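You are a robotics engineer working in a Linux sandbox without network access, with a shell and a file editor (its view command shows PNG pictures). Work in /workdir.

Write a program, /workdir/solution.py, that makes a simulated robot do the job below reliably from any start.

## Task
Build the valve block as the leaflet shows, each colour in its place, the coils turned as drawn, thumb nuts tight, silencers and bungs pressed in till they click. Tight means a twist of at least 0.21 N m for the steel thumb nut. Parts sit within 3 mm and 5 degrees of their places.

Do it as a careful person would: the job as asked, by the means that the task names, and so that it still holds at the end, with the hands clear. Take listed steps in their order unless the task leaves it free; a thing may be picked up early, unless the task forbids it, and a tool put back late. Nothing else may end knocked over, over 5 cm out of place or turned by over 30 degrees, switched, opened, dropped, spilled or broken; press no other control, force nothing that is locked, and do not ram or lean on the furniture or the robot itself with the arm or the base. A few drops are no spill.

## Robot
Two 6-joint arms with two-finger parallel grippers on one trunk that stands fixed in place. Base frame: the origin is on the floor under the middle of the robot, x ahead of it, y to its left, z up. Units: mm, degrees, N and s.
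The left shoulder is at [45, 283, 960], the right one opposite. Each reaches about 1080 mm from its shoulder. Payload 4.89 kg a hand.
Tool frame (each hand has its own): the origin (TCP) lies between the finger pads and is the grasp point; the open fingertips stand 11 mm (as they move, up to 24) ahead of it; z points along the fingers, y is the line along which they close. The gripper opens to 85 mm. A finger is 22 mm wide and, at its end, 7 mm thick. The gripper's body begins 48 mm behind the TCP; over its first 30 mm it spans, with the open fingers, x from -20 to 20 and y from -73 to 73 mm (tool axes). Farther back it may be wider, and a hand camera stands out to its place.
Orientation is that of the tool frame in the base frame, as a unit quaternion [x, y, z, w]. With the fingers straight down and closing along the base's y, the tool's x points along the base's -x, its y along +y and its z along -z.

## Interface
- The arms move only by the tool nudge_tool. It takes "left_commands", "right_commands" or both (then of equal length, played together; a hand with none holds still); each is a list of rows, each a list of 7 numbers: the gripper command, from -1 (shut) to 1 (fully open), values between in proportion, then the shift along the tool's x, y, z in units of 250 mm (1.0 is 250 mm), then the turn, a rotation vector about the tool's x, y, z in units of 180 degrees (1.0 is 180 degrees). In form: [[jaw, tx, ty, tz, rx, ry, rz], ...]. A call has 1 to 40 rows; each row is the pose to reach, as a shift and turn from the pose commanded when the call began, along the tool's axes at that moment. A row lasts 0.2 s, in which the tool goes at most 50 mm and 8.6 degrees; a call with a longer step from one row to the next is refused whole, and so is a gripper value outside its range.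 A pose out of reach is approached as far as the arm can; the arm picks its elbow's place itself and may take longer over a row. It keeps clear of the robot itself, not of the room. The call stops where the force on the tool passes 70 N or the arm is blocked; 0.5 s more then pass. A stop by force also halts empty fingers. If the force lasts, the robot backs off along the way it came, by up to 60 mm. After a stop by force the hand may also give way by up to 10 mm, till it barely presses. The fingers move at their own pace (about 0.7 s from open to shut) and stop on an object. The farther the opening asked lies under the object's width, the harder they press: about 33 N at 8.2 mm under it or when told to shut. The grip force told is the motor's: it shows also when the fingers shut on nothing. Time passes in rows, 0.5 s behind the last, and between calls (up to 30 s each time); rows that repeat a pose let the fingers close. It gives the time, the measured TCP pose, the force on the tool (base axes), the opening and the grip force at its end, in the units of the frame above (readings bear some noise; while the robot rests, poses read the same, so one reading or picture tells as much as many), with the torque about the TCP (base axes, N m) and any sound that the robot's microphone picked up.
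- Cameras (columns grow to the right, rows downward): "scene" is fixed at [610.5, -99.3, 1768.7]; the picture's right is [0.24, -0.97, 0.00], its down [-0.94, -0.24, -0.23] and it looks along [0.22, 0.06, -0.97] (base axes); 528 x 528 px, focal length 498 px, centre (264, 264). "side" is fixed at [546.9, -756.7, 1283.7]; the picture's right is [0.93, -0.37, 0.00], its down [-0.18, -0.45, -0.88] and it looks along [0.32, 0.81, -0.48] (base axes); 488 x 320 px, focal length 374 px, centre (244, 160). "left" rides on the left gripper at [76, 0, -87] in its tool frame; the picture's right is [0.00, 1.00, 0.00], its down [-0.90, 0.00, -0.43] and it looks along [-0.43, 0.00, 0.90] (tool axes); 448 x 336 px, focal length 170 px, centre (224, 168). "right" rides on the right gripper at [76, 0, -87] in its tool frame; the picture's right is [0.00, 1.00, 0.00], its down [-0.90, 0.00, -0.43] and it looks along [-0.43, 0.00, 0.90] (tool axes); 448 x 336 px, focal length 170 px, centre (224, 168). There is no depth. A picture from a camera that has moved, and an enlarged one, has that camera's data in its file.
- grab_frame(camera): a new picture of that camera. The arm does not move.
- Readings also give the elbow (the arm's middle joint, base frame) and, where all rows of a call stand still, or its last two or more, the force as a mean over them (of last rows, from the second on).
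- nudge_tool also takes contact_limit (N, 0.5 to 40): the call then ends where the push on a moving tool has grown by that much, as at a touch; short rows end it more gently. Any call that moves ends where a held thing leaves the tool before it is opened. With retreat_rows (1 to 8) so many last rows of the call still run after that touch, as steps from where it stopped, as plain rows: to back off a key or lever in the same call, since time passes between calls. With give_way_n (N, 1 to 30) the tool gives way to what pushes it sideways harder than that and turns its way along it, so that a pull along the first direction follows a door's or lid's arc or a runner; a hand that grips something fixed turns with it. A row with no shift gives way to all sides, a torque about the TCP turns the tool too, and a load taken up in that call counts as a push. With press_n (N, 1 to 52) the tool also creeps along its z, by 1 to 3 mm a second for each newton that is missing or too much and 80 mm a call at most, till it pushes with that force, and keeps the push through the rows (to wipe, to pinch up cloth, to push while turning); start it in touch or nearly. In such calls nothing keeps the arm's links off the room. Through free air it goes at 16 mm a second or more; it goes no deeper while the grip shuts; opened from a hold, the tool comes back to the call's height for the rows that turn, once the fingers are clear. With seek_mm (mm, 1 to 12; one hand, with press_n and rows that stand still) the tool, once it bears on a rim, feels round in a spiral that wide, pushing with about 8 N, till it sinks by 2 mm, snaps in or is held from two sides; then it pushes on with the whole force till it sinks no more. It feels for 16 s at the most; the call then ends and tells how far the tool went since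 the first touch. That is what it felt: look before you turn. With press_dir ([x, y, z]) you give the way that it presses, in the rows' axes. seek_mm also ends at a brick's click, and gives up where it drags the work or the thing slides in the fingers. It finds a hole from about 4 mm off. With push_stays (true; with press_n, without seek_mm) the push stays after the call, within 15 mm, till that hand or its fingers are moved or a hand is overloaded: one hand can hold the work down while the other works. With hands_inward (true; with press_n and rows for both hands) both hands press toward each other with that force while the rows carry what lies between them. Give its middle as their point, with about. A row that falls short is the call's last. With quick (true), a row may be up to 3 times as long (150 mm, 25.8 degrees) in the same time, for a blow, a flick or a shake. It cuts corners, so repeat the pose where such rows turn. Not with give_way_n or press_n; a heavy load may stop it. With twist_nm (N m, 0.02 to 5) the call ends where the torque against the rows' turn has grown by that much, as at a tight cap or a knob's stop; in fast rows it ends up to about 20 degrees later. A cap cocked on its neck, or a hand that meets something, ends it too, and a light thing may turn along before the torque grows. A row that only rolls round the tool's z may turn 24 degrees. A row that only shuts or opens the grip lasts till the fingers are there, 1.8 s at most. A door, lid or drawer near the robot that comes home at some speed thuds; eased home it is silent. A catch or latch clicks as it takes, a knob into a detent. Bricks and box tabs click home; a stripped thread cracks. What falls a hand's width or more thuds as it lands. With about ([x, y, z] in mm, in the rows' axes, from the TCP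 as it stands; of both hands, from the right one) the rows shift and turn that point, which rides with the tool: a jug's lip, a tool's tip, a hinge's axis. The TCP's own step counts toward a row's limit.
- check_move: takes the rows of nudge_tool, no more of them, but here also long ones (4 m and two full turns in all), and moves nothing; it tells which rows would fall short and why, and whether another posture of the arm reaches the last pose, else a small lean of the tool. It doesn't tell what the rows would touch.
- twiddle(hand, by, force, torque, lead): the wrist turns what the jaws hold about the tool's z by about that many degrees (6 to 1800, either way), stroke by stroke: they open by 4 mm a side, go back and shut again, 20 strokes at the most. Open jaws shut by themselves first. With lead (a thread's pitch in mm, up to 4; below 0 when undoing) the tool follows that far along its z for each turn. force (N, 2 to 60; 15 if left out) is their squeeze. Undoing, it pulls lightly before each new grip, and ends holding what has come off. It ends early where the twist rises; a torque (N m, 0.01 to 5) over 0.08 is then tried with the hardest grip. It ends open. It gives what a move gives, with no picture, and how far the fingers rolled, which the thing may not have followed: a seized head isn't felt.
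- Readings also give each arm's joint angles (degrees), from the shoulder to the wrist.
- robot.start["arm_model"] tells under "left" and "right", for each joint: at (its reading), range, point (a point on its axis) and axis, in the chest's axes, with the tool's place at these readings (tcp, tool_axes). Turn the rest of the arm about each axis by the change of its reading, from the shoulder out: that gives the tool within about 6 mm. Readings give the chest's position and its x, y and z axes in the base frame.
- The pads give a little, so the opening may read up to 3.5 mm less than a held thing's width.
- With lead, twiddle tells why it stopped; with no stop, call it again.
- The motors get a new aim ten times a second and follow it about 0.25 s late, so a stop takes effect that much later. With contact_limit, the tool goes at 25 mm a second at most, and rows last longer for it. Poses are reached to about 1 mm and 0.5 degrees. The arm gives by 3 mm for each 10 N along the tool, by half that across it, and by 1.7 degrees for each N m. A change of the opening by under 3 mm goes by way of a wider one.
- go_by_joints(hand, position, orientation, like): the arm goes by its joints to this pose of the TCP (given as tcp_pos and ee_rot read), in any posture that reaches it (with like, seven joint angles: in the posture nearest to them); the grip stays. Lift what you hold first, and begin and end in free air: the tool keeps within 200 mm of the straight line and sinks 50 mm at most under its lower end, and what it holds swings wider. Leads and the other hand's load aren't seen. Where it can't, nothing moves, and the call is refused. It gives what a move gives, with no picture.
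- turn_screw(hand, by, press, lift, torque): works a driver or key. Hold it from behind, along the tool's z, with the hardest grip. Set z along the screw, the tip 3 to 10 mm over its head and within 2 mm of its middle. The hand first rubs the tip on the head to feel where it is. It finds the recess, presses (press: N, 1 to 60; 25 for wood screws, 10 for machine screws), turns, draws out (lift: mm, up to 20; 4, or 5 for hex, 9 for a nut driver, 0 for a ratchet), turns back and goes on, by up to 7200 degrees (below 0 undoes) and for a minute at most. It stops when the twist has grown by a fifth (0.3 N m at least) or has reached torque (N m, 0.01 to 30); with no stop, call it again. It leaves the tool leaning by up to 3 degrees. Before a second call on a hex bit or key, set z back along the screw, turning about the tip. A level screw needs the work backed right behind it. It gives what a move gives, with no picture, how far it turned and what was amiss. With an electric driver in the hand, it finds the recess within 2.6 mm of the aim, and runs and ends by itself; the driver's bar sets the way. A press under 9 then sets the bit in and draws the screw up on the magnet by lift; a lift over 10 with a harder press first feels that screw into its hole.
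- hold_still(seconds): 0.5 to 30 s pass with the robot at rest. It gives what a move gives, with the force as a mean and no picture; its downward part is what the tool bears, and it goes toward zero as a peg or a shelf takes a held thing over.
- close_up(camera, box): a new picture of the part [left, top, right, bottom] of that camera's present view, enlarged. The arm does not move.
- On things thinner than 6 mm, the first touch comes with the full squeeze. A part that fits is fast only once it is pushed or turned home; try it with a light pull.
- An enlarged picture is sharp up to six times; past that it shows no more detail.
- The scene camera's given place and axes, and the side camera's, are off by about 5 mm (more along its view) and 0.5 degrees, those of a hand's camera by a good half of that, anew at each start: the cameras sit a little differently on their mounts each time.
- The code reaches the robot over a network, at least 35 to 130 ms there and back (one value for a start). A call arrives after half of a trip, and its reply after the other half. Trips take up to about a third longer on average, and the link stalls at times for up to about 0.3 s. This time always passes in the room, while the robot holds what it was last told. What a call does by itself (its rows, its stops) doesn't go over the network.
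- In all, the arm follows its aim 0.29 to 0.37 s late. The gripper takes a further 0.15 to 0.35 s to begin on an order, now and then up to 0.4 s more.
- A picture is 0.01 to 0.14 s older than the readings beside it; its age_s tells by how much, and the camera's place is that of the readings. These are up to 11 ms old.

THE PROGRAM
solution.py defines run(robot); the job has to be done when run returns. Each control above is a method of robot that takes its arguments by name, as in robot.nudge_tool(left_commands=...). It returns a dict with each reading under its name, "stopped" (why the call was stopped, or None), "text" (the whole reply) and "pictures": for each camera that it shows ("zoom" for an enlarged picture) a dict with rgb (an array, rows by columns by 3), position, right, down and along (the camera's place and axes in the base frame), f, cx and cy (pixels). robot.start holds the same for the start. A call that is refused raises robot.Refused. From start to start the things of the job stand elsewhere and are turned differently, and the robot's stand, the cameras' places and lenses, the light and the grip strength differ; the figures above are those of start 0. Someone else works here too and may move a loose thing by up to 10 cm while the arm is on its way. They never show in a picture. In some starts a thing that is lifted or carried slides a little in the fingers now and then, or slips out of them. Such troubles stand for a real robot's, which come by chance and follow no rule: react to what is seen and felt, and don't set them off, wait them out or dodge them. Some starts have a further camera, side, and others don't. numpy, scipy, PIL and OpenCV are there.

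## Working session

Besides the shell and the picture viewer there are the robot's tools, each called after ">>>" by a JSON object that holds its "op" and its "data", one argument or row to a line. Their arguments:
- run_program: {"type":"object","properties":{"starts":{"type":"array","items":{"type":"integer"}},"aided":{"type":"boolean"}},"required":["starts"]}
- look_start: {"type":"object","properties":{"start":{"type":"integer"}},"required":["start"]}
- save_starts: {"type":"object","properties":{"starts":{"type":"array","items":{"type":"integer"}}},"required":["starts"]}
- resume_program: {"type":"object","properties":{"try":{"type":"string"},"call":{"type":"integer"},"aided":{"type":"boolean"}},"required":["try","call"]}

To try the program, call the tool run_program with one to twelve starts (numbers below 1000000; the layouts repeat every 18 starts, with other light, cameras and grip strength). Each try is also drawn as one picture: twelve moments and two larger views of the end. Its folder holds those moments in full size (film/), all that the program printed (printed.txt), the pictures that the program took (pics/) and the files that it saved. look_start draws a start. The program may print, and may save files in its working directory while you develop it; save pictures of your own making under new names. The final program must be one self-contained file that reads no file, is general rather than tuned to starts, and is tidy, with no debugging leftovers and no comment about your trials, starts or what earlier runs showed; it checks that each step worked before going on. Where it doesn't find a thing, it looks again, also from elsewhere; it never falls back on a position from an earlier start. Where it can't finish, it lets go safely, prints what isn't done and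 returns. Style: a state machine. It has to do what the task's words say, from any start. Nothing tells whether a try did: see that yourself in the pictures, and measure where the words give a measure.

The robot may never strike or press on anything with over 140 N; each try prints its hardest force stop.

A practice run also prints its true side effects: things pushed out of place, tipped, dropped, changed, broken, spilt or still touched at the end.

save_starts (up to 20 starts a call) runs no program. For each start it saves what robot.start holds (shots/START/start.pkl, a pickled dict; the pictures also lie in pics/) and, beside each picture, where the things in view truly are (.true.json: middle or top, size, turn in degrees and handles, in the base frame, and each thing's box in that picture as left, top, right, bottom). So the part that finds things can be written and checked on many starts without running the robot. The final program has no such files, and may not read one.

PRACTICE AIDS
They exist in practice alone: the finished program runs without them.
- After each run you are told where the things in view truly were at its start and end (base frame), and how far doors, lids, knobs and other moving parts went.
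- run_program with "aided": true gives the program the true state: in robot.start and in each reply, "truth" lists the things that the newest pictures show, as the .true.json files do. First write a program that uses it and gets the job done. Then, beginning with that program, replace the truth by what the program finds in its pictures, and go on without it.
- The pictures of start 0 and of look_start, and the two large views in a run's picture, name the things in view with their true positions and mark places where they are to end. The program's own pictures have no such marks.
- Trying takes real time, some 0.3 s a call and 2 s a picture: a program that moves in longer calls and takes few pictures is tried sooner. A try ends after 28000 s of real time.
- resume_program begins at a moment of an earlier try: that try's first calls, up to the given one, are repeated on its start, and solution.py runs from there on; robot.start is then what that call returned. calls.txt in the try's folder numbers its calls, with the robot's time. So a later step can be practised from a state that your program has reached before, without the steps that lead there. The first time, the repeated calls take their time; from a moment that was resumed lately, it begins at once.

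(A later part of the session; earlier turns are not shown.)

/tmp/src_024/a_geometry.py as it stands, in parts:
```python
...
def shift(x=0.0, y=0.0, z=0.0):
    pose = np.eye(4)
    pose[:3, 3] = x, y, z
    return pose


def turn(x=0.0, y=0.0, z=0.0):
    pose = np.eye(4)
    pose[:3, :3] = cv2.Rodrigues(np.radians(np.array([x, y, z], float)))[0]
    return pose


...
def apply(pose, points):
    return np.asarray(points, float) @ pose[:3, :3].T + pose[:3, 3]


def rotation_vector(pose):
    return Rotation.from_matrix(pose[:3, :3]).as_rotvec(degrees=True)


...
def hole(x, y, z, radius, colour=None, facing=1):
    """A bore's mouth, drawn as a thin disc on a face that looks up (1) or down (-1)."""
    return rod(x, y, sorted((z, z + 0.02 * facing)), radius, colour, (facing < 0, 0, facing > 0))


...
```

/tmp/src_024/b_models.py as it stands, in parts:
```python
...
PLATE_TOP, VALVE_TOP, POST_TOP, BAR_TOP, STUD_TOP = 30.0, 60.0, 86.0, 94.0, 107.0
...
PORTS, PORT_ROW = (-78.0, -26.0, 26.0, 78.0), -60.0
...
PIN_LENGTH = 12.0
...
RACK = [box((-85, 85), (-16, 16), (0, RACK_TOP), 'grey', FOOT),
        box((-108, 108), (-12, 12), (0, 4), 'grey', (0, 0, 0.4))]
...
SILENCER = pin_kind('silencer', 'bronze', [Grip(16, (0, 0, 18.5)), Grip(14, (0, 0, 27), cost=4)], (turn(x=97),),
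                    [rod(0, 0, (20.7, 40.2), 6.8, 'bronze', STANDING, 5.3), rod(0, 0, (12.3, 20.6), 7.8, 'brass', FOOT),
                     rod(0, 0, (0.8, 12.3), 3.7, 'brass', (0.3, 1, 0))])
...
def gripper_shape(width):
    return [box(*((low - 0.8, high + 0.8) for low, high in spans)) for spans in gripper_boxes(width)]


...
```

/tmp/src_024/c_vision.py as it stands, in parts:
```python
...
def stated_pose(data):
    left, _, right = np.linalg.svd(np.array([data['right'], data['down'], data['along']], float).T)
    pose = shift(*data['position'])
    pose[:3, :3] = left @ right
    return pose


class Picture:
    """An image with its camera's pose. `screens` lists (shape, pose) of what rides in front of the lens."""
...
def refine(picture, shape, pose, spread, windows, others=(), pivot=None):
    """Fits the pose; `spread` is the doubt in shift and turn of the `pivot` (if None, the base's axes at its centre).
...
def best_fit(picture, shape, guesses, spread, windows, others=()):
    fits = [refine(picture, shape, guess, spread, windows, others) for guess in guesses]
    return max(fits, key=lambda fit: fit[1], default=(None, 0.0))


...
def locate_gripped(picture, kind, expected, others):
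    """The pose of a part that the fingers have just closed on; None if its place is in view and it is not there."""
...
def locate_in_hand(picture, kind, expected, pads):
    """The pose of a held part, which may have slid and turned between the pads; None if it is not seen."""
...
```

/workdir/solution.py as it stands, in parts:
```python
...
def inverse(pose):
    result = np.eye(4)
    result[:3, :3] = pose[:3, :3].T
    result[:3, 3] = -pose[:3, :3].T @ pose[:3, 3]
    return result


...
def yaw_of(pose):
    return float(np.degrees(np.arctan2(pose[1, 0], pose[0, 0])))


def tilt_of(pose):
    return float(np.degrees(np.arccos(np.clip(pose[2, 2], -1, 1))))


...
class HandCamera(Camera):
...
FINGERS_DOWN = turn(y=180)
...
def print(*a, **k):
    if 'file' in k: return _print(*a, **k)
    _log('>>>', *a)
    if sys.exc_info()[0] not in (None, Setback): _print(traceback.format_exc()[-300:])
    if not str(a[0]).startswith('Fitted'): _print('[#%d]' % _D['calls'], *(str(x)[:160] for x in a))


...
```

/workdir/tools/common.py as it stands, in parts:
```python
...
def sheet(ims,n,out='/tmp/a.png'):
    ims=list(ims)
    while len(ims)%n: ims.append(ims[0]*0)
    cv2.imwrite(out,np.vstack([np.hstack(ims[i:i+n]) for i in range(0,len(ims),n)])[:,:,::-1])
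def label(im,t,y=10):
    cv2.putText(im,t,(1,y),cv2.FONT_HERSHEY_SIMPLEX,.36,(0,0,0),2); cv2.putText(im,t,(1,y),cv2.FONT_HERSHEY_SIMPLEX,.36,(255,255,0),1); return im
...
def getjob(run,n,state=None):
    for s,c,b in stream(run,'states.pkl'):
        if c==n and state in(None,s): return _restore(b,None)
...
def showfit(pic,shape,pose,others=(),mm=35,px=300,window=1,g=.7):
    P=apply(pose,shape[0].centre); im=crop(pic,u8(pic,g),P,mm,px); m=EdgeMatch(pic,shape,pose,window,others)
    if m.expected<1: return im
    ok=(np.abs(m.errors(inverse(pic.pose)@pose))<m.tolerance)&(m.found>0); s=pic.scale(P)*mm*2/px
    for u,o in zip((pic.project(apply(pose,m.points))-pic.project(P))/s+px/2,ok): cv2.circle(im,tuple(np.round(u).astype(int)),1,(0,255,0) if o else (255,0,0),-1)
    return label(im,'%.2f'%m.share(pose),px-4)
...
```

```bash
cd /workdir; cat tools/lg.sh; bash tools/lg.sh 027_start18015 290 410 190 | grep -v "pic \(scene\|side\)"
```

```text
#!/bin/bash
# lg.sh run from to
grep -v -E '^(Traceback|  File|    try: show|  *~~~|TypeError: <lambda|$)' /workdir/runs/$1/log.txt | awk -v a=$2 -v b=$3 '{ if (match($0,/#[0-9]+/)) n=substr($0,RSTART+1,RLENGTH-1)+0; if (n>=a && n<=b) print }' | grep -v go_by | sed -e 's/the force on the tool changed by as much as was asked.*/TOUCH/' -e "s/{'contact_limit': 4.5}/CL/" -e 's/  */ /g' -e 's/, /,/g' | cut -c1-${4:-190}
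 #290 nudge r 3 t518 [839.6,-100.0,881.8] F [-0.7,0.0,-1.2] w 23.9 
 #291 pic right
 truth [840.0,-100.0,857.0] -90.0 0 [853.0,861.0]
 held [ 0.7 -0.1 0. -0. 0. -0.1] share 0.80 off goal [ 0.6 -0.1 25.9 -0. 0.2 -0.1]
 #292 nudge r 9 t521 [839.7,-99.9,855.5] F [0.0,-0.1,-0.8] w 23.9 CL 
== PRESS_HOME #292 t521 real 657
 #293 nudge r 6 t523 [840.0,-99.6,855.0] F [-1.0,-0.8,7.0] w 23.9 {'press_n': 8} 
 #294 nudge r 5 t525 [840.0,-99.6,855.0] F [0.3,0.0,0.1] w 23.9 {'press_n': 1.5} 
 #295 nudge r 1 t527 [839.8,-99.6,853.8] F [-0.3,0.1,1.0] w 33.5 
== CHECK_SEAT #295 t527 real 664
 #296 nudge r 5 t529 [839.4,-101.3,897.2] F [0.1,-0.6,0.4] w 33.5 
 #297 nudge r 1 t530 [839.4,-101.5,896.9] F [0.7,-0.3,0.3] w 33.5 
 #298 pic right
 truth [840.0,-100.0,830.0] -90.0 0 [826.0,834.0]
 seat [-1.4 -0.1 0. 0. 0. -0. ] 0.89
>>> Fitted: clamp bar
== CHOOSE #298 t530 real 666
== APPROACH #298 t530 real 667 thumb nut right w28 tilt 0/0 cost 1.9 [ 869.1 -316.3 740.7] [838.9 6.1 834.8] [-0. 0. 26.3]
 #299 nudge r 19 t535 [869.3,-317.2,889.8] F [-0.6,-0.5,0.3] w 33.5 
 #301 nudge r 4 t537 [869.5,-317.5,844.1] F [0.0,0.9,0.1] w 37.7 
 #302 pic right
 truth [870.0,-317.0,747.0] 109.0 0 [740.0,755.0]
 see thumb nut [ 869.4 -316.4 750.1] 0.0 tilt 0 0.94 0.82 True
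== GRASP #302 t537 real 673 thumb nut right w28 tilt 0/0 cost 0.4 [ 869.4 -316.4 740.7] [838.9 6.1 834.8] [-0. 0. 26.3]
 #303 nudge r 3 t540 [869.7,-315.8,838.8] F [-0.8,0.4,0.3] w 37.7 
 #304 nudge r 20 t544 [868.8,-316.9,767.2] F [-0.8,-0.4,0.1] w 37.7 CL 
 #305 nudge r 1 t546 [868.8,-316.9,767.2] F [-0.3,0.0,-0.1] w 0.2 
>>> GRASP: the thumb nut is not in the fingers
== RECOVER #305 t546 real 680
 #306 nudge r 1 t548 [868.8,-316.9,767.2] F [0.6,0.8,-0.1] w 37.0 
== SURVEY #306 t548 real 682
 #307 nudge r 8 t550 [868.8,-317.8,889.2] F [0.0,-0.1,0.0] w 37.0 
 #308 nudge r 16 t554 [327.1,-331.6,1061.4] F [-0.8,0.6,0.3] w 37.0 
 see thumb nut [ 764.9 -445.9 750.1] 0.0 tilt 0 0.99 0.83 True
 see thumb nut [ 865.6 -256.9 750.1] 0.0 tilt 0 0.97 0.87 True
== CHOOSE #310 t555 real 690
== APPROACH #310 t555 real 690 thumb nut right w28 tilt 0/0 cost 2.2 [ 764.9 -445.9 740.7] [838.9 6.1 834.8] [-0. 0. 26.3]
 #311 nudge r 13 t560 [765.5,-440.8,891.0] F [0.8,-0.2,-0.3] w 37.0 
 #313 nudge r 4 t563 [765.3,-446.5,843.5] F [0.3,0.0,-0.9] w 37.0 
 #314 pic right
 truth [766.0,-446.0,747.0] 93.0 0 [740.0,755.0]
 see thumb nut [ 765.2 -445.4 750.1] 0.0 tilt 0 0.95 0.81 True
== GRASP #314 t563 real 697 thumb nut right w28 tilt 0/0 cost 0.4 [ 765.2 -445.4 740.7] [838.9 6.1 834.8] [-0. 0. 26.3]
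 #315 nudge r 3 t565 [764.9,-445.7,838.8] F [0.6,0.0,-0.4] w 37.0 
 #316 nudge r 20 t570 [766.2,-445.0,767.6] F [-0.7,0.2,0.1] w 37.0 CL 
 #317 nudge r 1 t571 [766.1,-445.0,767.7] F [-0.5,0.6,0.6] w 27.2 
 #318 pic right
 truth [766.0,-445.0,748.0] 92.0 0 [740.0,755.0]
 gripped [-0.4 -0.1 0. 0. 0. 0. ] share 1.00
== CARRY #318 t571 real 705
 #319 nudge r 5 t574 [765.3,-445.0,796.2] F [0.1,0.3,0.0] w 27.2 
 #320 nudge r 20 t576 [726.5,-342.3,794.6] F [-0.2,-0.8,0.2] w 0.0 ['stopped in row 10 (right hand): the held thing left the tool; the commanded pose is now the measured one']
>>> CARRY: the right arm stopped short: stopped in row 10 (right hand): the held thing left the tool; the commanded pose is now the measured one
== RECOVER #320 t576 real 713
 #321 hold_ r 0 t578 [726.7,-343.0,794.8] F [0.3,-0.2,0.5] w 0.0 
 #322 nudge r 1 t580 [726.7,-343.0,794.8] F [-0.5,0.0,0.7] w 37.1 
== SURVEY #322 t580 real 716
 #323 nudge r 7 t582 [727.3,-342.2,891.1] F [0.3,0.5,0.6] w 37.1 
 #324 nudge r 12 t585 [326.4,-331.2,1059.2] F [0.6,-0.8,-0.3] w 37.1 
 see thumb nut [ 865.6 -256.9 750.1] 0.0 tilt 0 0.98 0.86 True
 see thumb nut [ 747.4 -393. 750.1] 0.0 tilt 0 0.99 0.85 True
== CHOOSE #326 t586 real 724
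== APPROACH #326 t586 real 724 thumb nut right w28 tilt 0/0 cost 2.2 [ 747.4 -393. 740.7] [838.9 6.1 834.8] [-0. 0. 26.3]
 #327 nudge r 13 t591 [746.8,-392.2,891.5] F [0.3,0.4,0.1] w 37.1 
 #329 nudge r 4 t594 [747.3,-392.9,845.6] F [0.1,0.1,-0.4] w 37.1 
 #330 pic right
 truth [748.0,-393.0,747.0] 85.0 0 [740.0,755.0]
 see thumb nut [ 747.5 -392.7 750.1] 0.0 tilt 0 0.92 0.85 True
== GRASP #330 t594 real 732 thumb nut right w28 tilt 0/0 cost 0.4 [ 747.5 -392.7 740.7] [838.9 6.1 834.8] [-0. 0. 26.3]
 #331 nudge r 3 t596 [748.1,-392.5,839.9] F [-0.4,1.0,-0.1] w 37.1 
 #332 nudge r 20 t601 [747.3,-392.6,767.1] F [-0.8,0.3,-0.9] w 37.1 CL 
 #333 nudge r 1 t602 [747.7,-392.1,767.3] F [0.0,-0.6,0.6] w 27.6 
 #334 pic right
 truth [748.0,-392.0,748.0] 85.0 1 [740.0,755.0]
 gripped [-0.2 0.3 0. 0. 0. 0. ] share 0.97
== CARRY #334 t602 real 740
 #335 nudge r 5 t605 [747.2,-392.1,796.1] F [-0.5,0.5,-0.4] w 27.6 
 #336 nudge r 20 t610 [764.6,-41.7,868.6] F [-0.2,0.6,-0.6] w 27.6 
 #337 nudge r 6 t612 [838.9,3.5,894.8] F [-0.8,0.3,-0.6] w 27.6 
 #339 pic right
 truth [839.0,5.0,875.0] -5.0 1 [867.0,883.0]
 held [ 1. -1. 0. -0. -0. -0.] share 0.98 off goal [ 1.1 -1.1 33.3 -0.1 -0.1 -0.2]
== INSERT #339 t613 real 756
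 #340 nudge r 3 t615 [839.3,6.6,879.7] F [0.7,0.1,-0.1] w 27.6 
 #341 pic right
 truth [839.0,6.0,860.0] -5.0 1 [852.0,868.0]
 held [-0.3 -0.3 -0. -0. 0. -0. ] share 0.97 off goal [ 0. -0.5 18.3 -0.1 -0.1 -0.2]
 #342 nudge r 6 t616 [839.9,6.9,868.9] F [0.2,0.0,0.6] w 27.3 CL ["stopped in row 5 (right hand): TOUCH
== TIGHTEN #342 t616 real 761
 #343 nudge r 6 t618 [839.9,6.9,868.9] F [2.5,-2.2,3.5] w 27.3 {'press_n': 4} 
 #344 twidd r 0 t685 [839.7,5.8,867.1] F [0.2,0.2,0.6] w 41.7 {'by': 1800,'torque': 0.24639999999999998} ['fingers rolled: 960.0','strokes: 6']
 #345 nudge r 2 t686 [839.2,6.2,865.5] F [0.7,0.9,-0.1] w 41.7 
 #346 twidd r 0 t751 [840.0,6.0,863.3] F [0.8,0.2,-0.4] w 41.7 {'by': 1800,'torque': 0.24639999999999998} ['fingers rolled: 900.0','strokes: 6']
 #347 nudge r 2 t752 [838.4,5.9,862.2] F [-0.5,0.0,-0.5] w 41.7 
 #348 twidd r 0 t790 [839.8,5.9,861.2] F [-0.1,-1.0,0.1] w 41.7 {'by': 1800,'torque': 0.24639999999999998} ['fingers rolled: 301.0','strokes: 4','stopped: the twist at the wrist rose to the 
 #349 nudge r 2 t791 [839.7,6.2,863.2] F [0.0,-0.3,-0.3] w 41.7 
 #350 nudge r 1 t793 [839.7,6.3,863.2] F [0.3,0.2,0.5] w 50.9 
== CHECK_SEAT #350 t793 real 992
 #351 nudge r 5 t795 [839.2,5.7,906.2] F [-0.3,-0.7,-0.6] w 50.9 
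 #352 nudge r 1 t796 [839.2,5.9,906.0] F [0.7,0.3,-0.1] w 50.9 
 #353 pic right
 truth [840.0,6.0,842.0] -26.0 0 [834.0,849.0]
 seat [0.3 0.3 0. 0. 0. 0. ] 0.97
>>> Fitted: thumb nut
== CHOOSE #353 t796 real 995
== APPROACH #353 t796 real 996 thumb nut right w28 tilt 0/0 cost 2.0 [ 865.6 -256.9 740.7] [ 838.9 -205.9 834.8] [-0. 0. 30.3]
 #354 nudge r 8 t799 [867.3,-255.0,886.9] F [0.4,-0.8,0.2] w 50.9 
 #356 nudge r 4 t802 [865.2,-256.1,844.4] F [-0.2,0.3,-0.2] w 36.7 
 #357 pic right
 truth [867.0,-257.0,747.0] 113.0 0 [740.0,755.0]
 see thumb nut [ 865.9 -256.7 750.1] 0.0 tilt 0 0.96 0.84 True
== GRASP #357 t802 real 1001 thumb nut right w28 tilt 0/0 cost 0.5 [ 865.9 -256.7 740.7] [ 838.9 -205.9 834.8] [-0. 0. 30.3]
 #358 nudge r 3 t803 [865.4,-256.3,840.0] F [-0.3,-0.8,-0.6] w 36.7 
 #359 nudge r 19 t808 [866.6,-256.4,770.9] F [-0.1,0.4,-0.3] w 36.7 CL 
 #360 nudge r 1 t809 [866.5,-256.4,770.8] F [0.1,0.6,0.0] w 27.6 
 #361 pic right
 truth [867.0,-257.0,748.0] 113.0 0 [740.0,755.0]
 gripped [ 0. -0.7 -0. 0. 0. 0. ] share 0.99
== CARRY #361 t809 real 1009
 #362 nudge r 7 t812 [866.9,-256.1,888.2] F [-0.1,-0.1,0.2] w 0.0 
 #363 nudge r 15 t813 [866.9,-256.4,887.9] F [0.3,0.2,0.3] w 0.0 ['stopped in row 1 (right hand): the held thing left the tool; the commanded pose is now the measured one']
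>>> CARRY: the right arm stopped short: stopped in row 1 (right hand): the held thing left the tool; the commanded pose is now the measured one
== RECOVER #363 t813 real 1012
 #364 hold_ r 0 t814 [867.0,-256.2,888.0] F [0.6,-1.0,0.7] w 0.0 
 #365 nudge r 1 t816 [867.0,-256.2,888.0] F [0.2,-0.2,0.7] w 36.9 
== SURVEY #365 t816 real 1014
 #366 nudge r 2 t817 [866.8,-256.5,891.4] F [0.1,-0.3,-0.5] w 36.9 
 #367 nudge r 17 t822 [330.0,-328.5,1059.9] F [0.0,0.0,0.6] w 36.9 
 see thumb nut [ 900.3 -210.8 750.1] 0.0 tilt 0 0.96 0.82 True
== CHOOSE #369 t823 real 1021
== APPROACH #369 t823 real 1021 thumb nut right w28 tilt 0/0 cost 1.8 [ 900.3 -210.8 740.7] [ 838.9 -205.9 834.8] [-0. 0. 26.3]
 #370 nudge r 18 t829 [898.8,-212.1,889.8] F [0.6,0.5,-0.5] w 36.9 
 #372 nudge r 4 t832 [901.1,-210.0,844.8] F [-0.2,0.3,0.0] w 36.9 
 #373 pic right
 truth [902.0,-211.0,747.0] 168.0 180 [740.0,755.0]
 see thumb nut [ 901. -210.5 746.3] 0.0 tilt 180 0.95 0.84 True
== APPROACH #373 t832 real 1032 thumb nut right w28 tilt 30/60 cost 19.1 [ 901. -210.5 755.7] [ 653.9 -215.5 754.7] [ 12.4 0. -12. ]
 #374 nudge r 5 t837 [899.7,-210.4,890.4] F [0.7,0.2,-0.7] w 36.9 
 #375 nudge r 20 t842 [900.4,-219.7,896.4] F [0.4,0.4,0.5] w 36.9 
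 #376 nudge r 3 t843 [901.0,-222.8,893.0] F [0.0,0.4,1.0] w 36.9 
 #378 nudge r 4 t846 [901.8,-221.7,846.8] F [-0.5,-0.3,0.3] w 36.9 
 #379 pic right
 truth [902.0,-211.0,747.0] 168.0 180 [740.0,755.0]
 see thumb nut [ 901.3 -211. 746.3] 0.0 tilt 180 0.98 0.78 True
== GRASP #379 t846 real 1043 thumb nut right w28 tilt 30/60 cost 19.1 [ 901.3 -211. 755.7] [ 653.9 -215.5 754.7] [ 12.4 0. -12. ]
 #380 nudge r 3 t848 [902.5,-223.9,841.6] F [-0.4,0.2,-0.2] w 36.9 
 #381 nudge r 20 t853 [900.5,-223.5,765.5] F [0.5,-0.2,-0.2] w 36.9 CL 
 #382 nudge r 1 t854 [900.3,-223.7,766.1] F [-0.7,-0.6,1.8] w 27.1 
 #383 pic right
 truth [900.0,-211.0,748.0] 166.0 180 [740.0,755.0]
 gripped [-0.3 0.3 0. 0. 0. 0. ] share 0.95
== CARRY #383 t854 real 1052
 #384 nudge r 8 t857 [901.0,-225.5,895.3] F [0.4,-0.5,-0.7] w 27.1 
 #385 nudge r 20 t862 [677.2,-212.2,800.6] F [0.0,0.5,-0.3] w 27.1 
 #386 nudge r 6 t864 [653.7,-203.5,797.4] F [0.0,0.4,-1.3] w 27.1 
 #388 pic right
 truth [654.0,-223.0,785.0] -180.0 87 [767.0,802.0]
 held [-0.8 1. -0. -0. 0. 0. ] share 0.76 off goal [30.3 1.2 0.8 0.1 0.1 0.1]
== PUT_DOWN #388 t865 real 1072
 #389 nudge r 3 t867 [654.9,-202.2,792.0] F [-0.1,-0.1,-1.0] w 27.1 
 #390 nudge r 9 t869 [654.3,-202.9,766.4] F [-0.2,0.1,1.0] w 27.1 CL ["stopped in row 9 (right hand): TOUCH
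 #391 nudge r 1 t871 [654.3,-202.9,766.4] F [0.0,0.4,0.2] w 36.8 
 #392 nudge r 5 t873 [653.8,-201.3,816.5] F [0.5,0.2,0.3] w 36.8 
== CHOOSE #392 t873 real 1079
== APPROACH #392 t873 real 1080 thumb nut right w28 tilt 38/52 cost 9.5 [ 653.6 -213.9 754.5] [698.9 30.1 740.7] [18.1 0. 23.4]
 #393 nudge r 6 t875 [653.5,-203.0,887.1] F [-0.2,0.1,0.5] w 36.8 
 #394 nudge r 20 t880 [617.2,-235.0,898.0] F [0.8,-0.1,0.2] w 36.8 
 #395 nudge r 8 t882 [652.3,-236.7,892.4] F [-0.7,0.4,-0.4] w 36.8 
 #397 nudge r 4 t885 [654.1,-237.8,845.8] F [0.2,-0.1,-0.1] w 36.8 
 #398 pic right
 truth [654.0,-223.0,754.0] 180.0 90 [736.0,771.0]
 see thumb nut [ 653.4 -225.4 754.5] 13.5 tilt 90 0.86 0.79 True
== GRASP #398 t885 real 1092 thumb nut right w28 tilt 38/52 cost 8.0 [ 653.3 -216. 754.5] [698.9 30.1 740.7] [18.1 0. 23.4]
 #399 nudge r 3 t888 [654.0,-239.8,841.0] F [0.8,0.6,0.9] w 36.8 
 #400 nudge r 19 t892 [652.8,-238.5,773.3] F [-0.4,0.3,-0.4] w 36.8 CL 
 #401 nudge r 1 t894 [652.8,-238.5,773.3] F [-0.5,1.6,0.0] w 26.8 
 #402 pic right
 truth [653.0,-223.0,754.0] 180.0 90 [736.0,771.0]
 gripped [-0. 0.4 0.9 -0. -0. -0. ] share 0.94
== CARRY #402 t894 real 1102
 #403 nudge r 4 t896 [653.2,-238.6,801.0] F [0.7,-0.1,-0.2] w 26.8 
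 #404 nudge r 20 t901 [696.4,-100.1,801.5] F [1.1,-0.4,-2.0] w 12.4 
 #405 nudge r 15 t902 [696.6,-97.9,801.5] F [-0.7,-1.0,0.6] w 0.0 ['stopped in row 3 (right hand): the held thing left the tool; the commanded pose is now the measured one']
>>> CARRY: the right arm stopped short: stopped in row 3 (right hand): the held thing left the tool; the commanded pose is now the measured one
== RECOVER #405 t902 real 1113
 #406 hold_ r 0 t904 [696.7,-98.7,801.3] F [-0.4,-0.9,0.1] w 0.0 
 #407 nudge r 1 t905 [696.7,-98.7,801.3] F [-0.7,0.3,-0.3] w 36.9 
== SURVEY #407 t905 real 1116
 #408 nudge r 7 t907 [696.3,-100.2,903.9] F [-0.7,-0.1,0.0] w 36.9 
 #409 nudge r 13 t911 [328.0,-332.0,1057.0] F [-0.4,-0.3,-1.4] w 36.9 
```

```bash
cd /workdir; bash tools/lg.sh 027_start18015 409 500 170 | grep -v "pic \(scene\|side\)" | grep -v "nudge.*w 36.9 $" | awk '!/^== SEARCH/ || !(s++>1)' | head -120
```

```text
 see thumb nut [748.7 -33.8 750.1] 0.0 tilt 0 0.92 0.48 False
 see thumb nut [ 543.6 -449.8 750.1] 0.0 tilt 0 0.61 0.30 False
 see thumb nut [ 812.3 -655.5 750.1] 0.0 tilt 0 0.80 0.28 False
 see thumb nut [ 811.2 -590.9 750.1] 0.0 tilt 0 0.74 0.57 False
 see thumb nut [ 751.2 -550. 754.7] 174.1 tilt 90 0.62 0.36 False
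 see coil [ 585. -481.9 753.6] 180.0 tilt 90 0.69 0.70 True
 see thumb nut [ 265.1 -241.5 754.7] -40.5 tilt 90 0.65 0.44 False
 see thumb nut [ 172.5 -173. 754.7] -27.4 tilt 90 0.62 0.51 False
 see coil [200.2 1.1 753.6] 61.3 tilt 90 0.58 0.75 False
 see coil [ 552.1 -455.4 753.6] -42.6 tilt 90 0.61 0.31 False
 see thumb nut [ 812. -663. 754.7] -15.1 tilt 90 0.86 0.28 False
 see thumb nut [ 811. -591.1 750.1] 0.0 tilt 0 0.75 0.60 True
 see thumb nut [ 759.2 -554.5 754.7] -21.7 tilt 90 0.71 0.38 False
 see thumb nut [1288.3 -257.7 754.7] -75.4 tilt 90 0.77 0.34 False
 see thumb nut [415.8 373.1 754.7] -101.6 tilt 90 0.56 0.43 False
 see thumb nut [1293.3 357.6 754.7] -45.9 tilt 90 0.81 0.25 False
 see thumb nut [1267.1 382.9 754.7] -29.6 tilt 90 0.81 0.15 False
 see coil [1198.3 422.6 753.7] 47.5 tilt 90 0.68 0.30 False
 see thumb nut [1289.3 -259. 754.7] -90.8 tilt 90 0.78 0.24 False
 see thumb nut [731.9 -16.2 754.7] -102.2 tilt 90 0.82 0.53 False
 see thumb nut [738.7 -16. 754.7] -163.4 tilt 90 0.75 0.54 False
 see thumb nut [ 707.4 -672.8 750.1] 0.0 tilt 0 0.55 0.62 False
 see thumb nut [ 805.6 -721.6 754.7] 168.6 tilt 90 0.74 0.54 False
 see coil [ 577.1 -640.4 753.6] -164.9 tilt 0 0.21 0.78 False
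 see thumb nut [ 803.8 -589.8 754.7] 11.9 tilt 90 0.85 0.53 True
 see thumb nut [ 754.4 -565.5 750.1] 0.0 tilt 0 0.71 0.49 False
 see thumb nut [ 801.2 -641.1 754.7] 19.5 tilt 90 0.76 0.47 False
 see thumb nut [1087.5 -669.8 750.1] 0.0 tilt 0 0.69 0.42 False
 see thumb nut [ 772.5 -661.5 746.3] 0.0 tilt 180 0.61 0.69 False
 see thumb nut [ 804.5 -589.2 754.7] -7.6 tilt 90 0.84 0.62 True
 see thumb nut [ 746.4 -532.3 754.7] -179.7 tilt 90 0.78 0.51 False
 see thumb nut [1295.8 -448.1 754.7] -136.8 tilt 90 0.71 0.32 False
 see coil [341.1 265.7 753.7] 99.8 tilt 0 0.65 0.28 False
 see thumb nut [1165.1 -656.1 754.7] -151.7 tilt 90 0.78 0.30 False
 see thumb nut [1277.1 -643.4 754.7] -121.2 tilt 90 0.76 0.41 False
 see thumb nut [1266.1 -492.7 754.7] -117.6 tilt 90 0.74 0.33 False
 see thumb nut [1276.3 -451.1 754.7] -122.4 tilt 90 0.71 0.35 False
 see thumb nut [1294.7 -447.5 754.7] -136.6 tilt 90 0.71 0.29 False
== SEARCH #454 t912 real 1324
 #455 nudge l 20 t1021 [641.3,-17.2,932.5] F [-0.2,-0.1,-0.3] w 58.8 
 #456 nudge l 3 t1023 [650.5,-104.0,915.1] F [-0.6,-0.7,0.0] w 58.8 
 #458 pic left
 truth [750.0,-35.0,752.0] 18.0 45 [734.0,769.0]
 see thumb nut [744.9 -35.2 750.1] 0.0 tilt 0 0.74 0.74 True
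== SEARCH #458 t1024 real 1333
== CHOOSE #458 t1024 real 1333
== APPROACH #458 t1024 real 1334 thumb nut right w28 tilt 0/0 cost 2.8 [744.9 -35.2 740.7] [ 838.9 -205.9 834.8] [-0. 0. 26.3]
 #459 nudge l 20 t1030 [389.1,310.3,1041.7] F [0.8,-0.6,0.1] w 58.8 
 #460 nudge l 3 t1032 [328.5,330.3,1061.0] F [-0.1,0.6,-0.3] w 58.8 
 #465 pic right
 truth [750.0,-35.0,752.0] 18.0 45 [734.0,769.0]
 see thumb nut [745.2 -34.7 750.1] 0.0 tilt 0 0.82 0.83 True
== GRASP #465 t1040 real 1349 thumb nut right w28 tilt 0/0 cost 1.2 [745.2 -34.7 740.7] [ 838.9 -205.9 834.8] [-0. 0. 26.3]
 #467 nudge r 20 t1047 [744.6,-34.5,768.6] F [0.2,-0.1,-0.5] w 36.9 CL 
 #468 nudge r 1 t1049 [744.6,-34.5,768.6] F [0.6,0.2,0.6] w 26.8 
 #469 pic right
 truth [750.0,-34.0,752.0] 21.0 44 [734.0,769.0]
 gripped [-0.2 0.2 0. 0. 0. 0. ] share 0.50
== CARRY #469 t1049 real 1358
 #470 nudge r 6 t1051 [745.0,-36.4,825.1] F [-0.3,0.4,-0.9] w 26.8 
 #471 nudge r 19 t1056 [839.6,-206.5,895.2] F [-0.5,-0.1,0.4] w 26.8 
 #473 pic right
 truth [839.0,-211.0,879.0] -69.0 44 [862.0,897.0]
 held [ -1.2 -1.1 7.2 -0. -14.5 0. ] share 0.76 off goal [ 1.2 -1. 40.9 0.1 -14.4 -0.1]
== INSERT #473 t1057 real 1373
 #474 nudge r 4 t1060 [840.3,-210.0,894.0] F [0.2,0.8,-0.7] w 26.8 
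 #476 nudge r 3 t1062 [840.9,-209.3,876.5] F [1.2,1.6,3.8] w 26.8 
 #478 nudge r 2 t1064 [840.0,-210.0,876.3] F [-1.7,-0.2,5.2] w 26.8 
 #479 pic right
 truth [840.0,-211.0,859.0] -73.0 29 [844.0,874.0]
 held [ 0.1 -0.3 0. -0. -0. 0. ] share 0.73 off goal [ 0.4 -0. 21.4 0.2 -0.1 -0.1]
 #480 nudge r 7 t1066 [840.2,-210.0,876.2] F [-0.6,0.2,1.6] w 26.8 CL ["stopped in row 2 (right hand): TOUCH
 #481 nudge r 6 t1068 [840.2,-210.0,876.2] F [-0.4,-0.5,3.9] w 26.8 {'press_n': 4} 
== BACK_OFF #481 t1068 real 1391
 #482 nudge r 3 t1069 [840.3,-209.6,882.9] F [-0.1,0.1,-1.2] w 26.8 
 #483 pic right
 truth [840.0,-211.0,865.0] -73.0 29 [850.0,880.0]
 held [-0.1 0.2 0. 0. 0. -0. ] share 0.75 off goal [-0.1 0.4 28. 0.1 -0.1 -0. ]
== INSERT #483 t1069 real 1394
 #484 nudge r 3 t1071 [841.2,-210.3,876.3] F [-0.7,0.5,7.3] w 26.8 
 #486 nudge r 2 t1073 [840.2,-209.9,876.3] F [0.4,1.5,4.4] w 26.8 
 #487 pic right
 truth [840.0,-211.0,859.0] -73.0 29 [844.0,874.0]
 held [-0.1 0. 0. -0. -0. -0. ] share 0.76 off goal [ 0.1 0.4 21.4 0.3 0. -0.1]
 #488 nudge r 7 t1074 [840.2,-210.0,876.3] F [-0.1,0.6,1.3] w 26.8 CL ["stopped in row 2 (right hand): TOUCH
 #489 nudge r 6 t1090 [837.3,-224.4,861.0] F [0.6,-0.6,1.8] w 26.8 {'press_n': 8,'seek_mm': 3} ['the right tool went since the first touch: [-2.7,-14.1,-15.2]','stopped i
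 #490 nudge r 5 t1091 [837.3,-224.4,861.1] F [0.6,-0.5,-0.5] w 26.8 {'press_n': 1.5} 
== TIGHTEN #490 t1091 real 1429
 #491 nudge r 6 t1093 [837.3,-224.4,861.0] F [-1.6,-0.7,3.9] w 26.8 {'press_n': 4} 
 #492 twidd r 0 t1114 [832.7,-215.2,861.3] F [-0.5,1.2,0.5] w 8.8 {'by': 1800,'torque': 0.24639999999999998} ['heard: thud,thud','fingers rolled: 60.0','strokes: 1','stop
>>> TIGHTEN: row 1 steps farther than a row can; nothing moved
== RECOVER #493 t1114 real 1459
 #494 hold_ r 0 t1115 [832.7,-215.2,861.3] F [-0.8,1.5,0.1] w 8.8 
 #495 nudge r 1 t1117 [832.7,-215.2,861.3] F [0.3,0.4,-0.1] w 37.7 
== SURVEY #495 t1117 real 1462
 #496 nudge r 5 t1119 [832.6,-215.3,897.0] F [0.0,0.4,0.8] w 37.7 
 #497 nudge r 16 t1123 [327.2,-330.2,1057.8] F [-0.2,-0.5,0.3] w 37.7 
```

View /workdir/runs/027_start18015/film.png

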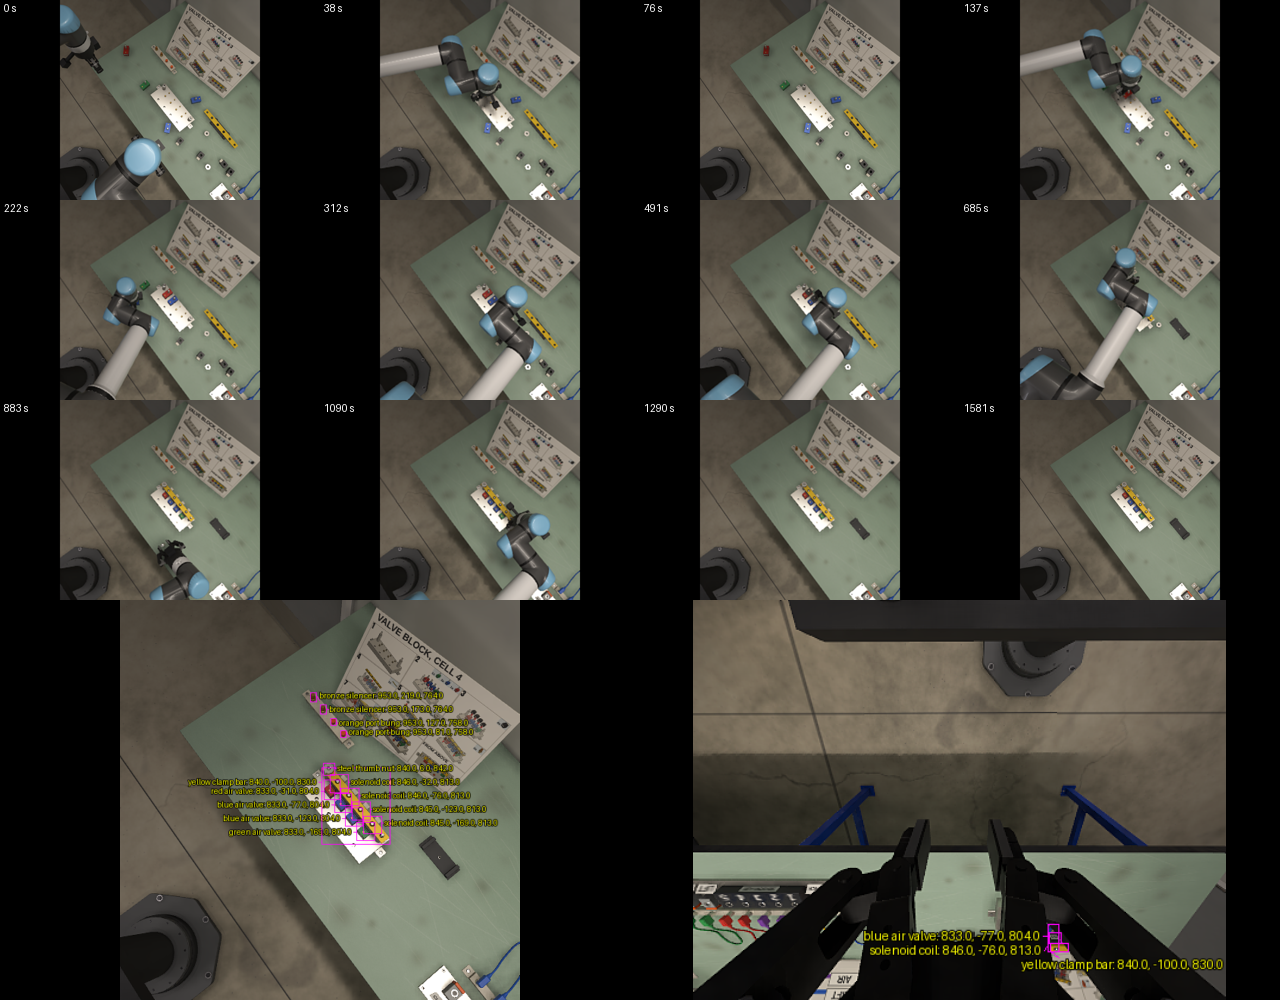

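```bash
cd /workdir; cp /tmp/final_026.py solution.py; cat runs/026_start18015/pics/520_zoom.json; echo; sed -n 366,460p src/c_vision.py; cat > /tmp/p1.py <<'E'
exec(open('/workdir/tools/common.py').read())
j=getjob('027_start18015',298)
arm=j.arms[1]; cam=arm.camera
def load(n):
    d=json.load(open(f'/workdir/runs/026_start18015/pics/{n}_zoom.json')); d['rgb']=cv2.imread(f'/workdir/runs/026_start18015/pics/{n}_zoom.png')[:,:,::-1].copy(); return d
for n in (511,516,520,525,527,531,535,537,539):
    d=load(n); print(n,{k:v for k,v in d.items() if k!='rgb'} if n==511 else '', end=' ')
    try:
        t=stated_pose(d)@inverse(HandCamera.MOUNT); print(t[:3,3], 180-tilt_of(t), yaw_of(t@FINGERS_DOWN))
    except Exception as e: print(e)
E
python /tmp/p1.py
```

```text
{"position": [861.0, 218.6, 860.7], "right": [0.0047, 1.0, -0.0047], "down": [0.8381, -0.0014, 0.5455], "along": [0.5455, -0.0065, -0.8381], "f": 518.0, "cx": 214.4, "cy": 57.8, "age_s": 0.031}
        return float(score.max() / whole), float(score.max() / max(seen, 0.6 * whole)), moved


@dataclass(eq=False)
class Sighting:
    kind: Kind
    pose: np.ndarray
    colours: float
    edges: float

    @property
    def score(self):
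        return self.colours + self.edges

    @property
    def sure(self):
        return self.colours > 0.45 and self.edges > 0.5 and self.score > (1.35 if self.kind.colour == 'grey' else 1.15)

    @property
    def centre(self):
        return apply(self.pose, self.kind.centre)


def lying(kind, attitude, yaw, point, level):
    """The pose of a part that rests on this level with its centre over the point."""
    pose = turn(z=yaw) @ attitude
    centre = apply(pose, kind.centre)
    return shift(point[0] - centre[0], point[1] - centre[1], level - apply(pose, kind.corners)[:, 2].min()) @ pose


def identify(picture, kind, guesses, others, possible=lambda pose: True):
    """Tries these rough poses of one part and gives the best sighting."""
    def sight(guess, windows):
        pose, edges = refine(picture, kind.shape, guess, level_spread(kind, guess), windows, others)
        return Sighting(kind, pose, patch.compare(pose)[1], edges)

    patch = Patch(picture, kind, apply(guesses[0], kind.centre), others, kind.colour)
    rough = [patch.compare(guess, patch.slide) for guess in guesses]
    rough = sorted((found for found in rough if possible(found[2])), key=lambda found: -found[0])
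    sightings = [Sighting(kind, guesses[0], 0.0, 0.0)]
    for whole, in_view, pose in rough[:4]:
        if in_view > 0.25 and whole > rough[0][0] - 0.2:
            sightings.append(sight(pose, (4, 3, 2, 1.2, 1)))
    best = max(sightings, key=lambda sighting: sighting.score)
    if 0.25 < best.edges < 0.85:
        sightings += [sight(shift(x, y) @ best.pose, (1.2, 1, 1)) for x in (-1, 1) for y in (-1, 1)]
    return max(sightings, key=lambda sighting: sighting.score)


def bore_evidence(picture, pose, others):
    """Above zero if a coil's bore is seen where this pose has it, below if it is not."""
    match = EdgeMatch(picture, COIL_BORE, pose, 1.2, others)
    facing = unit(picture.eye - pose[:3, 3]) @ pose[:3, 2]
    return facing ** 2 * (2 * match.found.sum() - match.expected) / max(match.expected, 10)


def identify_lying(picture, kinds, point, level, others, known=None):
    """Which of these parts lies at the point, and how; `known` is the pose in which it was seen before."""
    def possible(pose):
        return obstacles.clearance(apply(pose, [solid.centre for solid in kind.shape[:2]]), 1) > 0

    obstacles, merits = Obstacles(others), {}
    trials = [] if known is None else [(kinds[0], [known], 0.1)]
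    trials += [(kind, turned_copies(kind, lying(kind, attitude, 0, point, level)),
                0.06 * (attitude is UPRIGHT and known is None))
               for kind in kinds for attitude in kind.attitudes]
    for kind, guesses, favour in sorted(trials, key=lambda trial: -trial[2]):
        sighting = identify(picture, kind, guesses, others, possible)
        merits[sighting] = sighting.score + favour
        if merits[sighting] > 1.9:
            break
    best = max(merits, key=merits.get)
    if best.kind is COIL and abs(best.pose[2, 1]) < 0.5:
        # Rolled onto its side or its top, a coil has the same outline.
        former = UPRIGHT if known is None else known
        rolls = [best.pose @ np.linalg.matrix_power(COIL_ROLLED, count) for count in range(4)]
        best.pose = max(
            rolls, key=lambda pose: bore_evidence(picture, pose, others) + 0.2 * pose[:3, 2] @ former[:3, 2])
    return best


def identify_fallen_bar(picture, point, yaw, level, others):
    """The bar, seen round this point. It is long enough to show its height, and whether it lies flat."""
    def sight(height, roll, tilt_doubt):
        centre = picture.on_level(picture.project(point), level + height)
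        guess = shift(*centre) @ turn(z=yaw) @ turn(x=roll) @ shift(*-BAR.centre)
        pose, edges = refine(picture, BAR.shape, patch.compare(guess, patch.slide)[2],
                             (6, 6, 8, tilt_doubt, tilt_doubt, 5), (8, 6, 4, 3, 2, 1.2, 1), others)
        return Sighting(BAR, pose, patch.compare(pose)[1], edges - 0.08 * bool(tilt_doubt))

    patch = Patch(picture, BAR, point, others, BAR.colour)
    sightings = [sight(height, 0, 0) for height in (4, 10, 18)]
    sightings += [sight(height, roll, 15) for height in (8, 20) for roll in range(-90, 91, 30)]
    return max(sightings, key=lambda sighting: sighting.score)

511 {'position': [701.2, -67.0, 917.7], 'right': [-0.4935, 0.8698, -0.0024], 'down': [0.7269, 0.4139, 0.5478], 'along': [0.4775, 0.2686, -0.8365], 'f': 582.7, 'cx': 214.4, 'cy': 162.8, 'age_s': 0.024} [776.96 -24.23 841.7 ] 7.722591477619574 29.587095286076714
516  [948.19 217.68 847.06] 7.568513684319157 -0.2275683706188899
520  [947.78 217.83 784.46] 7.564557932331837 -0.23416026328129103
525  [ 774.68 -176.44  867.48] 7.511626598937966 -30.40728606573194
527  [ 773.57 -175.54  816.28] 7.509038387053749 -30.417025433256924
531  [ 775.18 -176.34  816.58] 7.511729376925189 -30.396791800111952
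535  [ 773.68 -175.76  817.09] 7.5171025098469215 -30.419267712088942
537  [ 773.37 -176.16  817.28] 7.508813033884252 -30.415722865432354
539  [ 771.96 -174.92  816.75] 7.4941824373804025 -30.408760651924805
```

```bash
cd /workdir; cat > /tmp/p1.py <<'E'
exec(open('/workdir/tools/common.py').read())
j=getjob('027_start18015',298)
arm=j.arms[1]; cam=arm.camera
def load(n):
    d=json.load(open(f'/workdir/runs/026_start18015/pics/{n}_zoom.json')); d['rgb']=cv2.imread(f'/workdir/runs/026_start18015/pics/{n}_zoom.png')[:,:,::-1].copy()
    t=stated_pose(d)@inverse(HandCamera.MOUNT)
    return t,Picture(d,cam.correction,cam.tint,[(gripper_shape(15.5),t)])
def six(p): return np.r_[p[:3,3],rotation_vector(p)]
goal=arm.block@shift(PORTS[3],PORT_ROW,PLATE_TOP-PIN_LENGTH); print(goal[:3,3])
t,pic=load(520)
src=shift(952.5,218,arm.block[2,3]+4)
pose=locate_gripped(pic,SILENCER,src,[(RACK,j.cell.rack)]); print(pose[:3,3])
held=inverse(t)@pose; print('held',six(held))
ims=[showfit(pic,SILENCER.shape,pose,mm=30,px=330,g=.55)]
for n in (525,527,531,535,537,539):
    t,pic=load(n)
    e=t@held
    pads=shift(*apply(e if n==525 else t@h0,(0,0,18.5)))@turn(z=yaw_of(t@turn(z=90))-90)
    if n==525: h0=held
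    r=locate_in_hand(pic,SILENCER,e,pads)
    if r is None: print(n,None); r=e
    print(n,six(inverse(pads)@r@inverse(e)@pads),'tip off',r[:3,3]-goal[:3,3],'tilt',tilt_of(r))
    held=inverse(t)@r
    im=showfit(pic,SILENCER.shape,r,mm=30,px=330,g=.55); ims.append(label(im,str(n)))
sheet(ims,4)
E
python /tmp/p1.py
```

```text
[ 778.87 -177.9   758.75]
[951.43 219.99 744.75]
held [   1.62    2.36   39.83   -0.38 -172.44    0.43]
525 [-0.16  0.67  0.   -0.    0.   -0.  ] tip off [ 0.36  2.41 69.04] tilt 0.38917082685650145
527 [ 0.04  0.05  0.   -0.    0.    0.  ] tip off [-0.69  3.33 17.83] tilt 0.39296992082812837
531 [ 0.    0.    0.03 -0.    3.85  0.  ] tip off [-0.16  3.16 18.22] tilt 3.915005306141433
535 [ 0.   -0.01  0.    0.    0.   -0.  ] tip off [-1.66  3.73 18.73] tilt 3.9104633990919218
537 [-0.01  0.03  0.    0.   -0.   -0.  ] tip off [-1.97  3.36 18.92] tilt 3.9181677091482157
539 [ 0.01  0.02  0.   -0.   -0.   -0.  ] tip off [-3.36  4.62 18.39] tilt 3.9337643523799133
```

View /tmp/a.png

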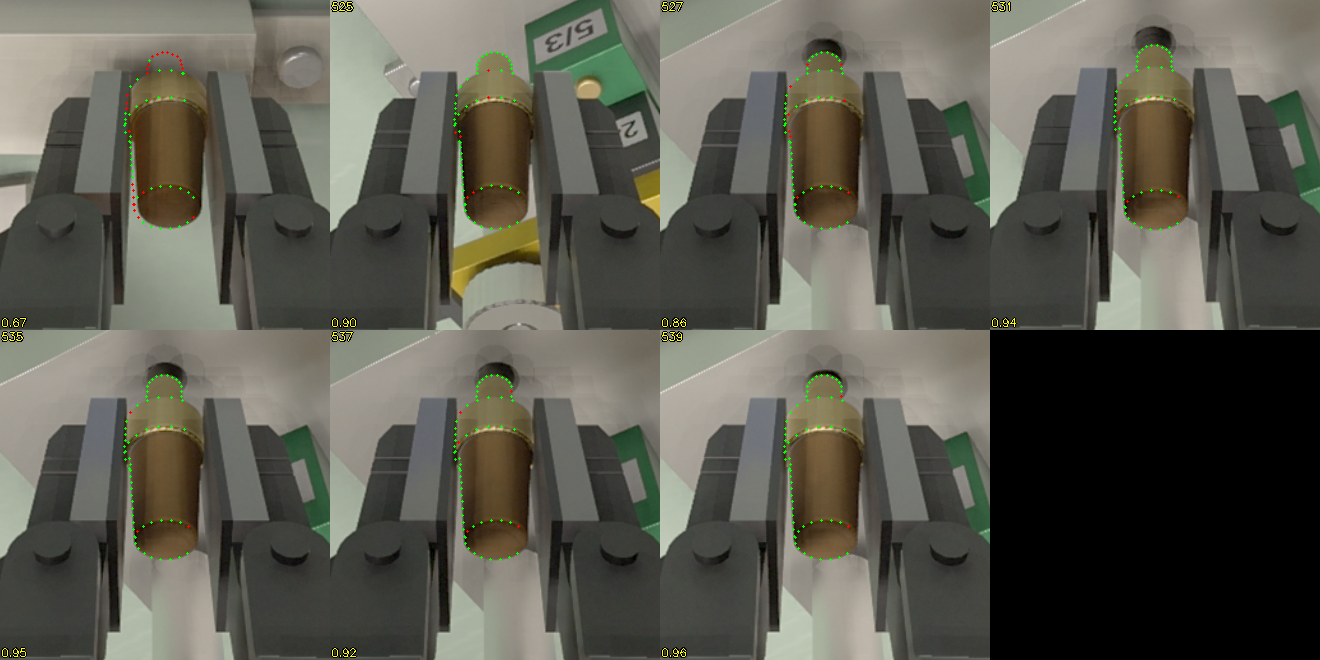

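```bash
cd /workdir; grep " cam " runs/027_start18015/log.txt; cat >> /tmp/p1.py <<'E'
print('---')
H=[hole(0,0,PIN_LENGTH-0.3,4.8)]
held=h0; ims=[]
for n in (525,527,531,535,537,539):
    t,pic=load(n); e=t@held
    pads=shift(*apply(t@h0,(0,0,18.5)))@turn(z=yaw_of(t@turn(z=90))-90)
    r=locate_in_hand(pic,SILENCER,e,pads); held=inverse(t)@r
    f,sh=refine(pic,SILENCER.shape,r,(3,3,5,0,10,0),(1.2,.8,.8,.6),pivot=pads)
    out=[n,'free',six(inverse(pads)@f@inverse(t@h0)@pads),round(sh,2)]
    if n>525:
        g,s=best_fit(pic,H,[shift(x,y)@goal for x in(-3,0,3) for y in(-3,0,3)],(4,4,0,0,0,0),(2,1.2,.8),[(SILENCER.shape,r)])
        out+=['hole',g[:3,3]-goal[:3,3],round(s,2),'tip-hole (pads)',pads[:3,:3].T@(r[:3,3]-g[:3,3])]
        ims.append(showfit(pic,H,g,[(SILENCER.shape,r)],mm=14,px=260,g=.6))
    print(*out)
sheet(ims,5)
E
python /tmp/p1.py | sed -n '/---/,$p'; python - <<'E'
import json
for r in ('026','027'):
    for c in ('right','scene'):
        print(r,c,json.load(open(f'/workdir/runs/{r}_start18015/pics/000_{c}.json')))
import cv2,numpy as np
a,b=[cv2.imread(f'/workdir/runs/{r}_start18015/pics/000_right.png').astype(float) for r in('026','027')]
print(np.abs(a-b).mean())
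E
```

```text
      cam [-2.06, 3.1, 0.52, 0.16, -0.08, 0.04] block [839.02, -100.46, 740.77, -0.0, -0.0, -90.24]
      cam [0.71, 2.03, -0.28, 0.18, -0.08, -0.13] block [838.9, -99.93, 740.75, -0.0, -0.0, -90.03]
---
525 free [-0.53  0.7   0.39 -0.   -0.05 -0.  ] 0.92
527 free [-0.62  0.77  0.52 -0.   -0.14  0.  ] 0.85 hole [1.09 2.02 0.  ] 0.86 tip-hole (pads) [-2.2   0.22 17.83]
531 free [-0.52  0.73  0.42 -0.    3.76  0.  ] 0.88 hole [1.2 2.7 0. ] 0.79 tip-hole (pads) [-1.4  -0.29 18.22]
535 free [-0.57  0.73  0.47  0.    3.8   0.  ] 0.88 hole [1.48 2.49 0.  ] 0.92 tip-hole (pads) [-3.34 -0.52 18.73]
537 free [-0.65  0.74  0.56 -0.    3.73  0.  ] 0.85 hole [1.4  2.39 0.  ] 0.92 tip-hole (pads) [-3.4  -0.86 18.92]
539 free [-0.59  0.78  0.53 -0.    3.67  0.  ] 0.92 hole [1.23 2.28 0.  ] 0.83 tip-hole (pads) [-5.14 -0.3  18.39]
026 right {'position': [508.0, -224.9, 1213.5], 'right': [0.0029, 1.0, -0.0005], 'down': [0.9031, -0.0024, 0.4294], 'along': [0.4294, -0.0016, -0.9031], 'f': 169.6, 'cx': 224.0, 'cy': 168.0, 'age_s': 0.04}
026 scene {'position': [617.0, -237.7, 1852.5], 'right': [0.7908, -0.612, 0.0], 'down': [-0.5936, -0.767, -0.2435], 'along': [0.149, 0.1926, -0.9699], 'f': 558.3, 'cx': 264.0, 'cy': 264.0, 'age_s': 0.081}
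027 right {'position': [508.0, -224.9, 1213.5], 'right': [0.0029, 1.0, -0.0005], 'down': [0.9031, -0.0024, 0.4294], 'along': [0.4294, -0.0016, -0.9031], 'f': 169.6, 'cx': 224.0, 'cy': 168.0, 'age_s': 0.04}
027 scene {'position': [617.0, -237.7, 1852.5], 'right': [0.7908, -0.612, 0.0], 'down': [-0.5936, -0.767, -0.2435], 'along': [0.149, 0.1926, -0.9699], 'f': 558.3, 'cx': 264.0, 'cy': 264.0, 'age_s': 0.081}
0.0
```

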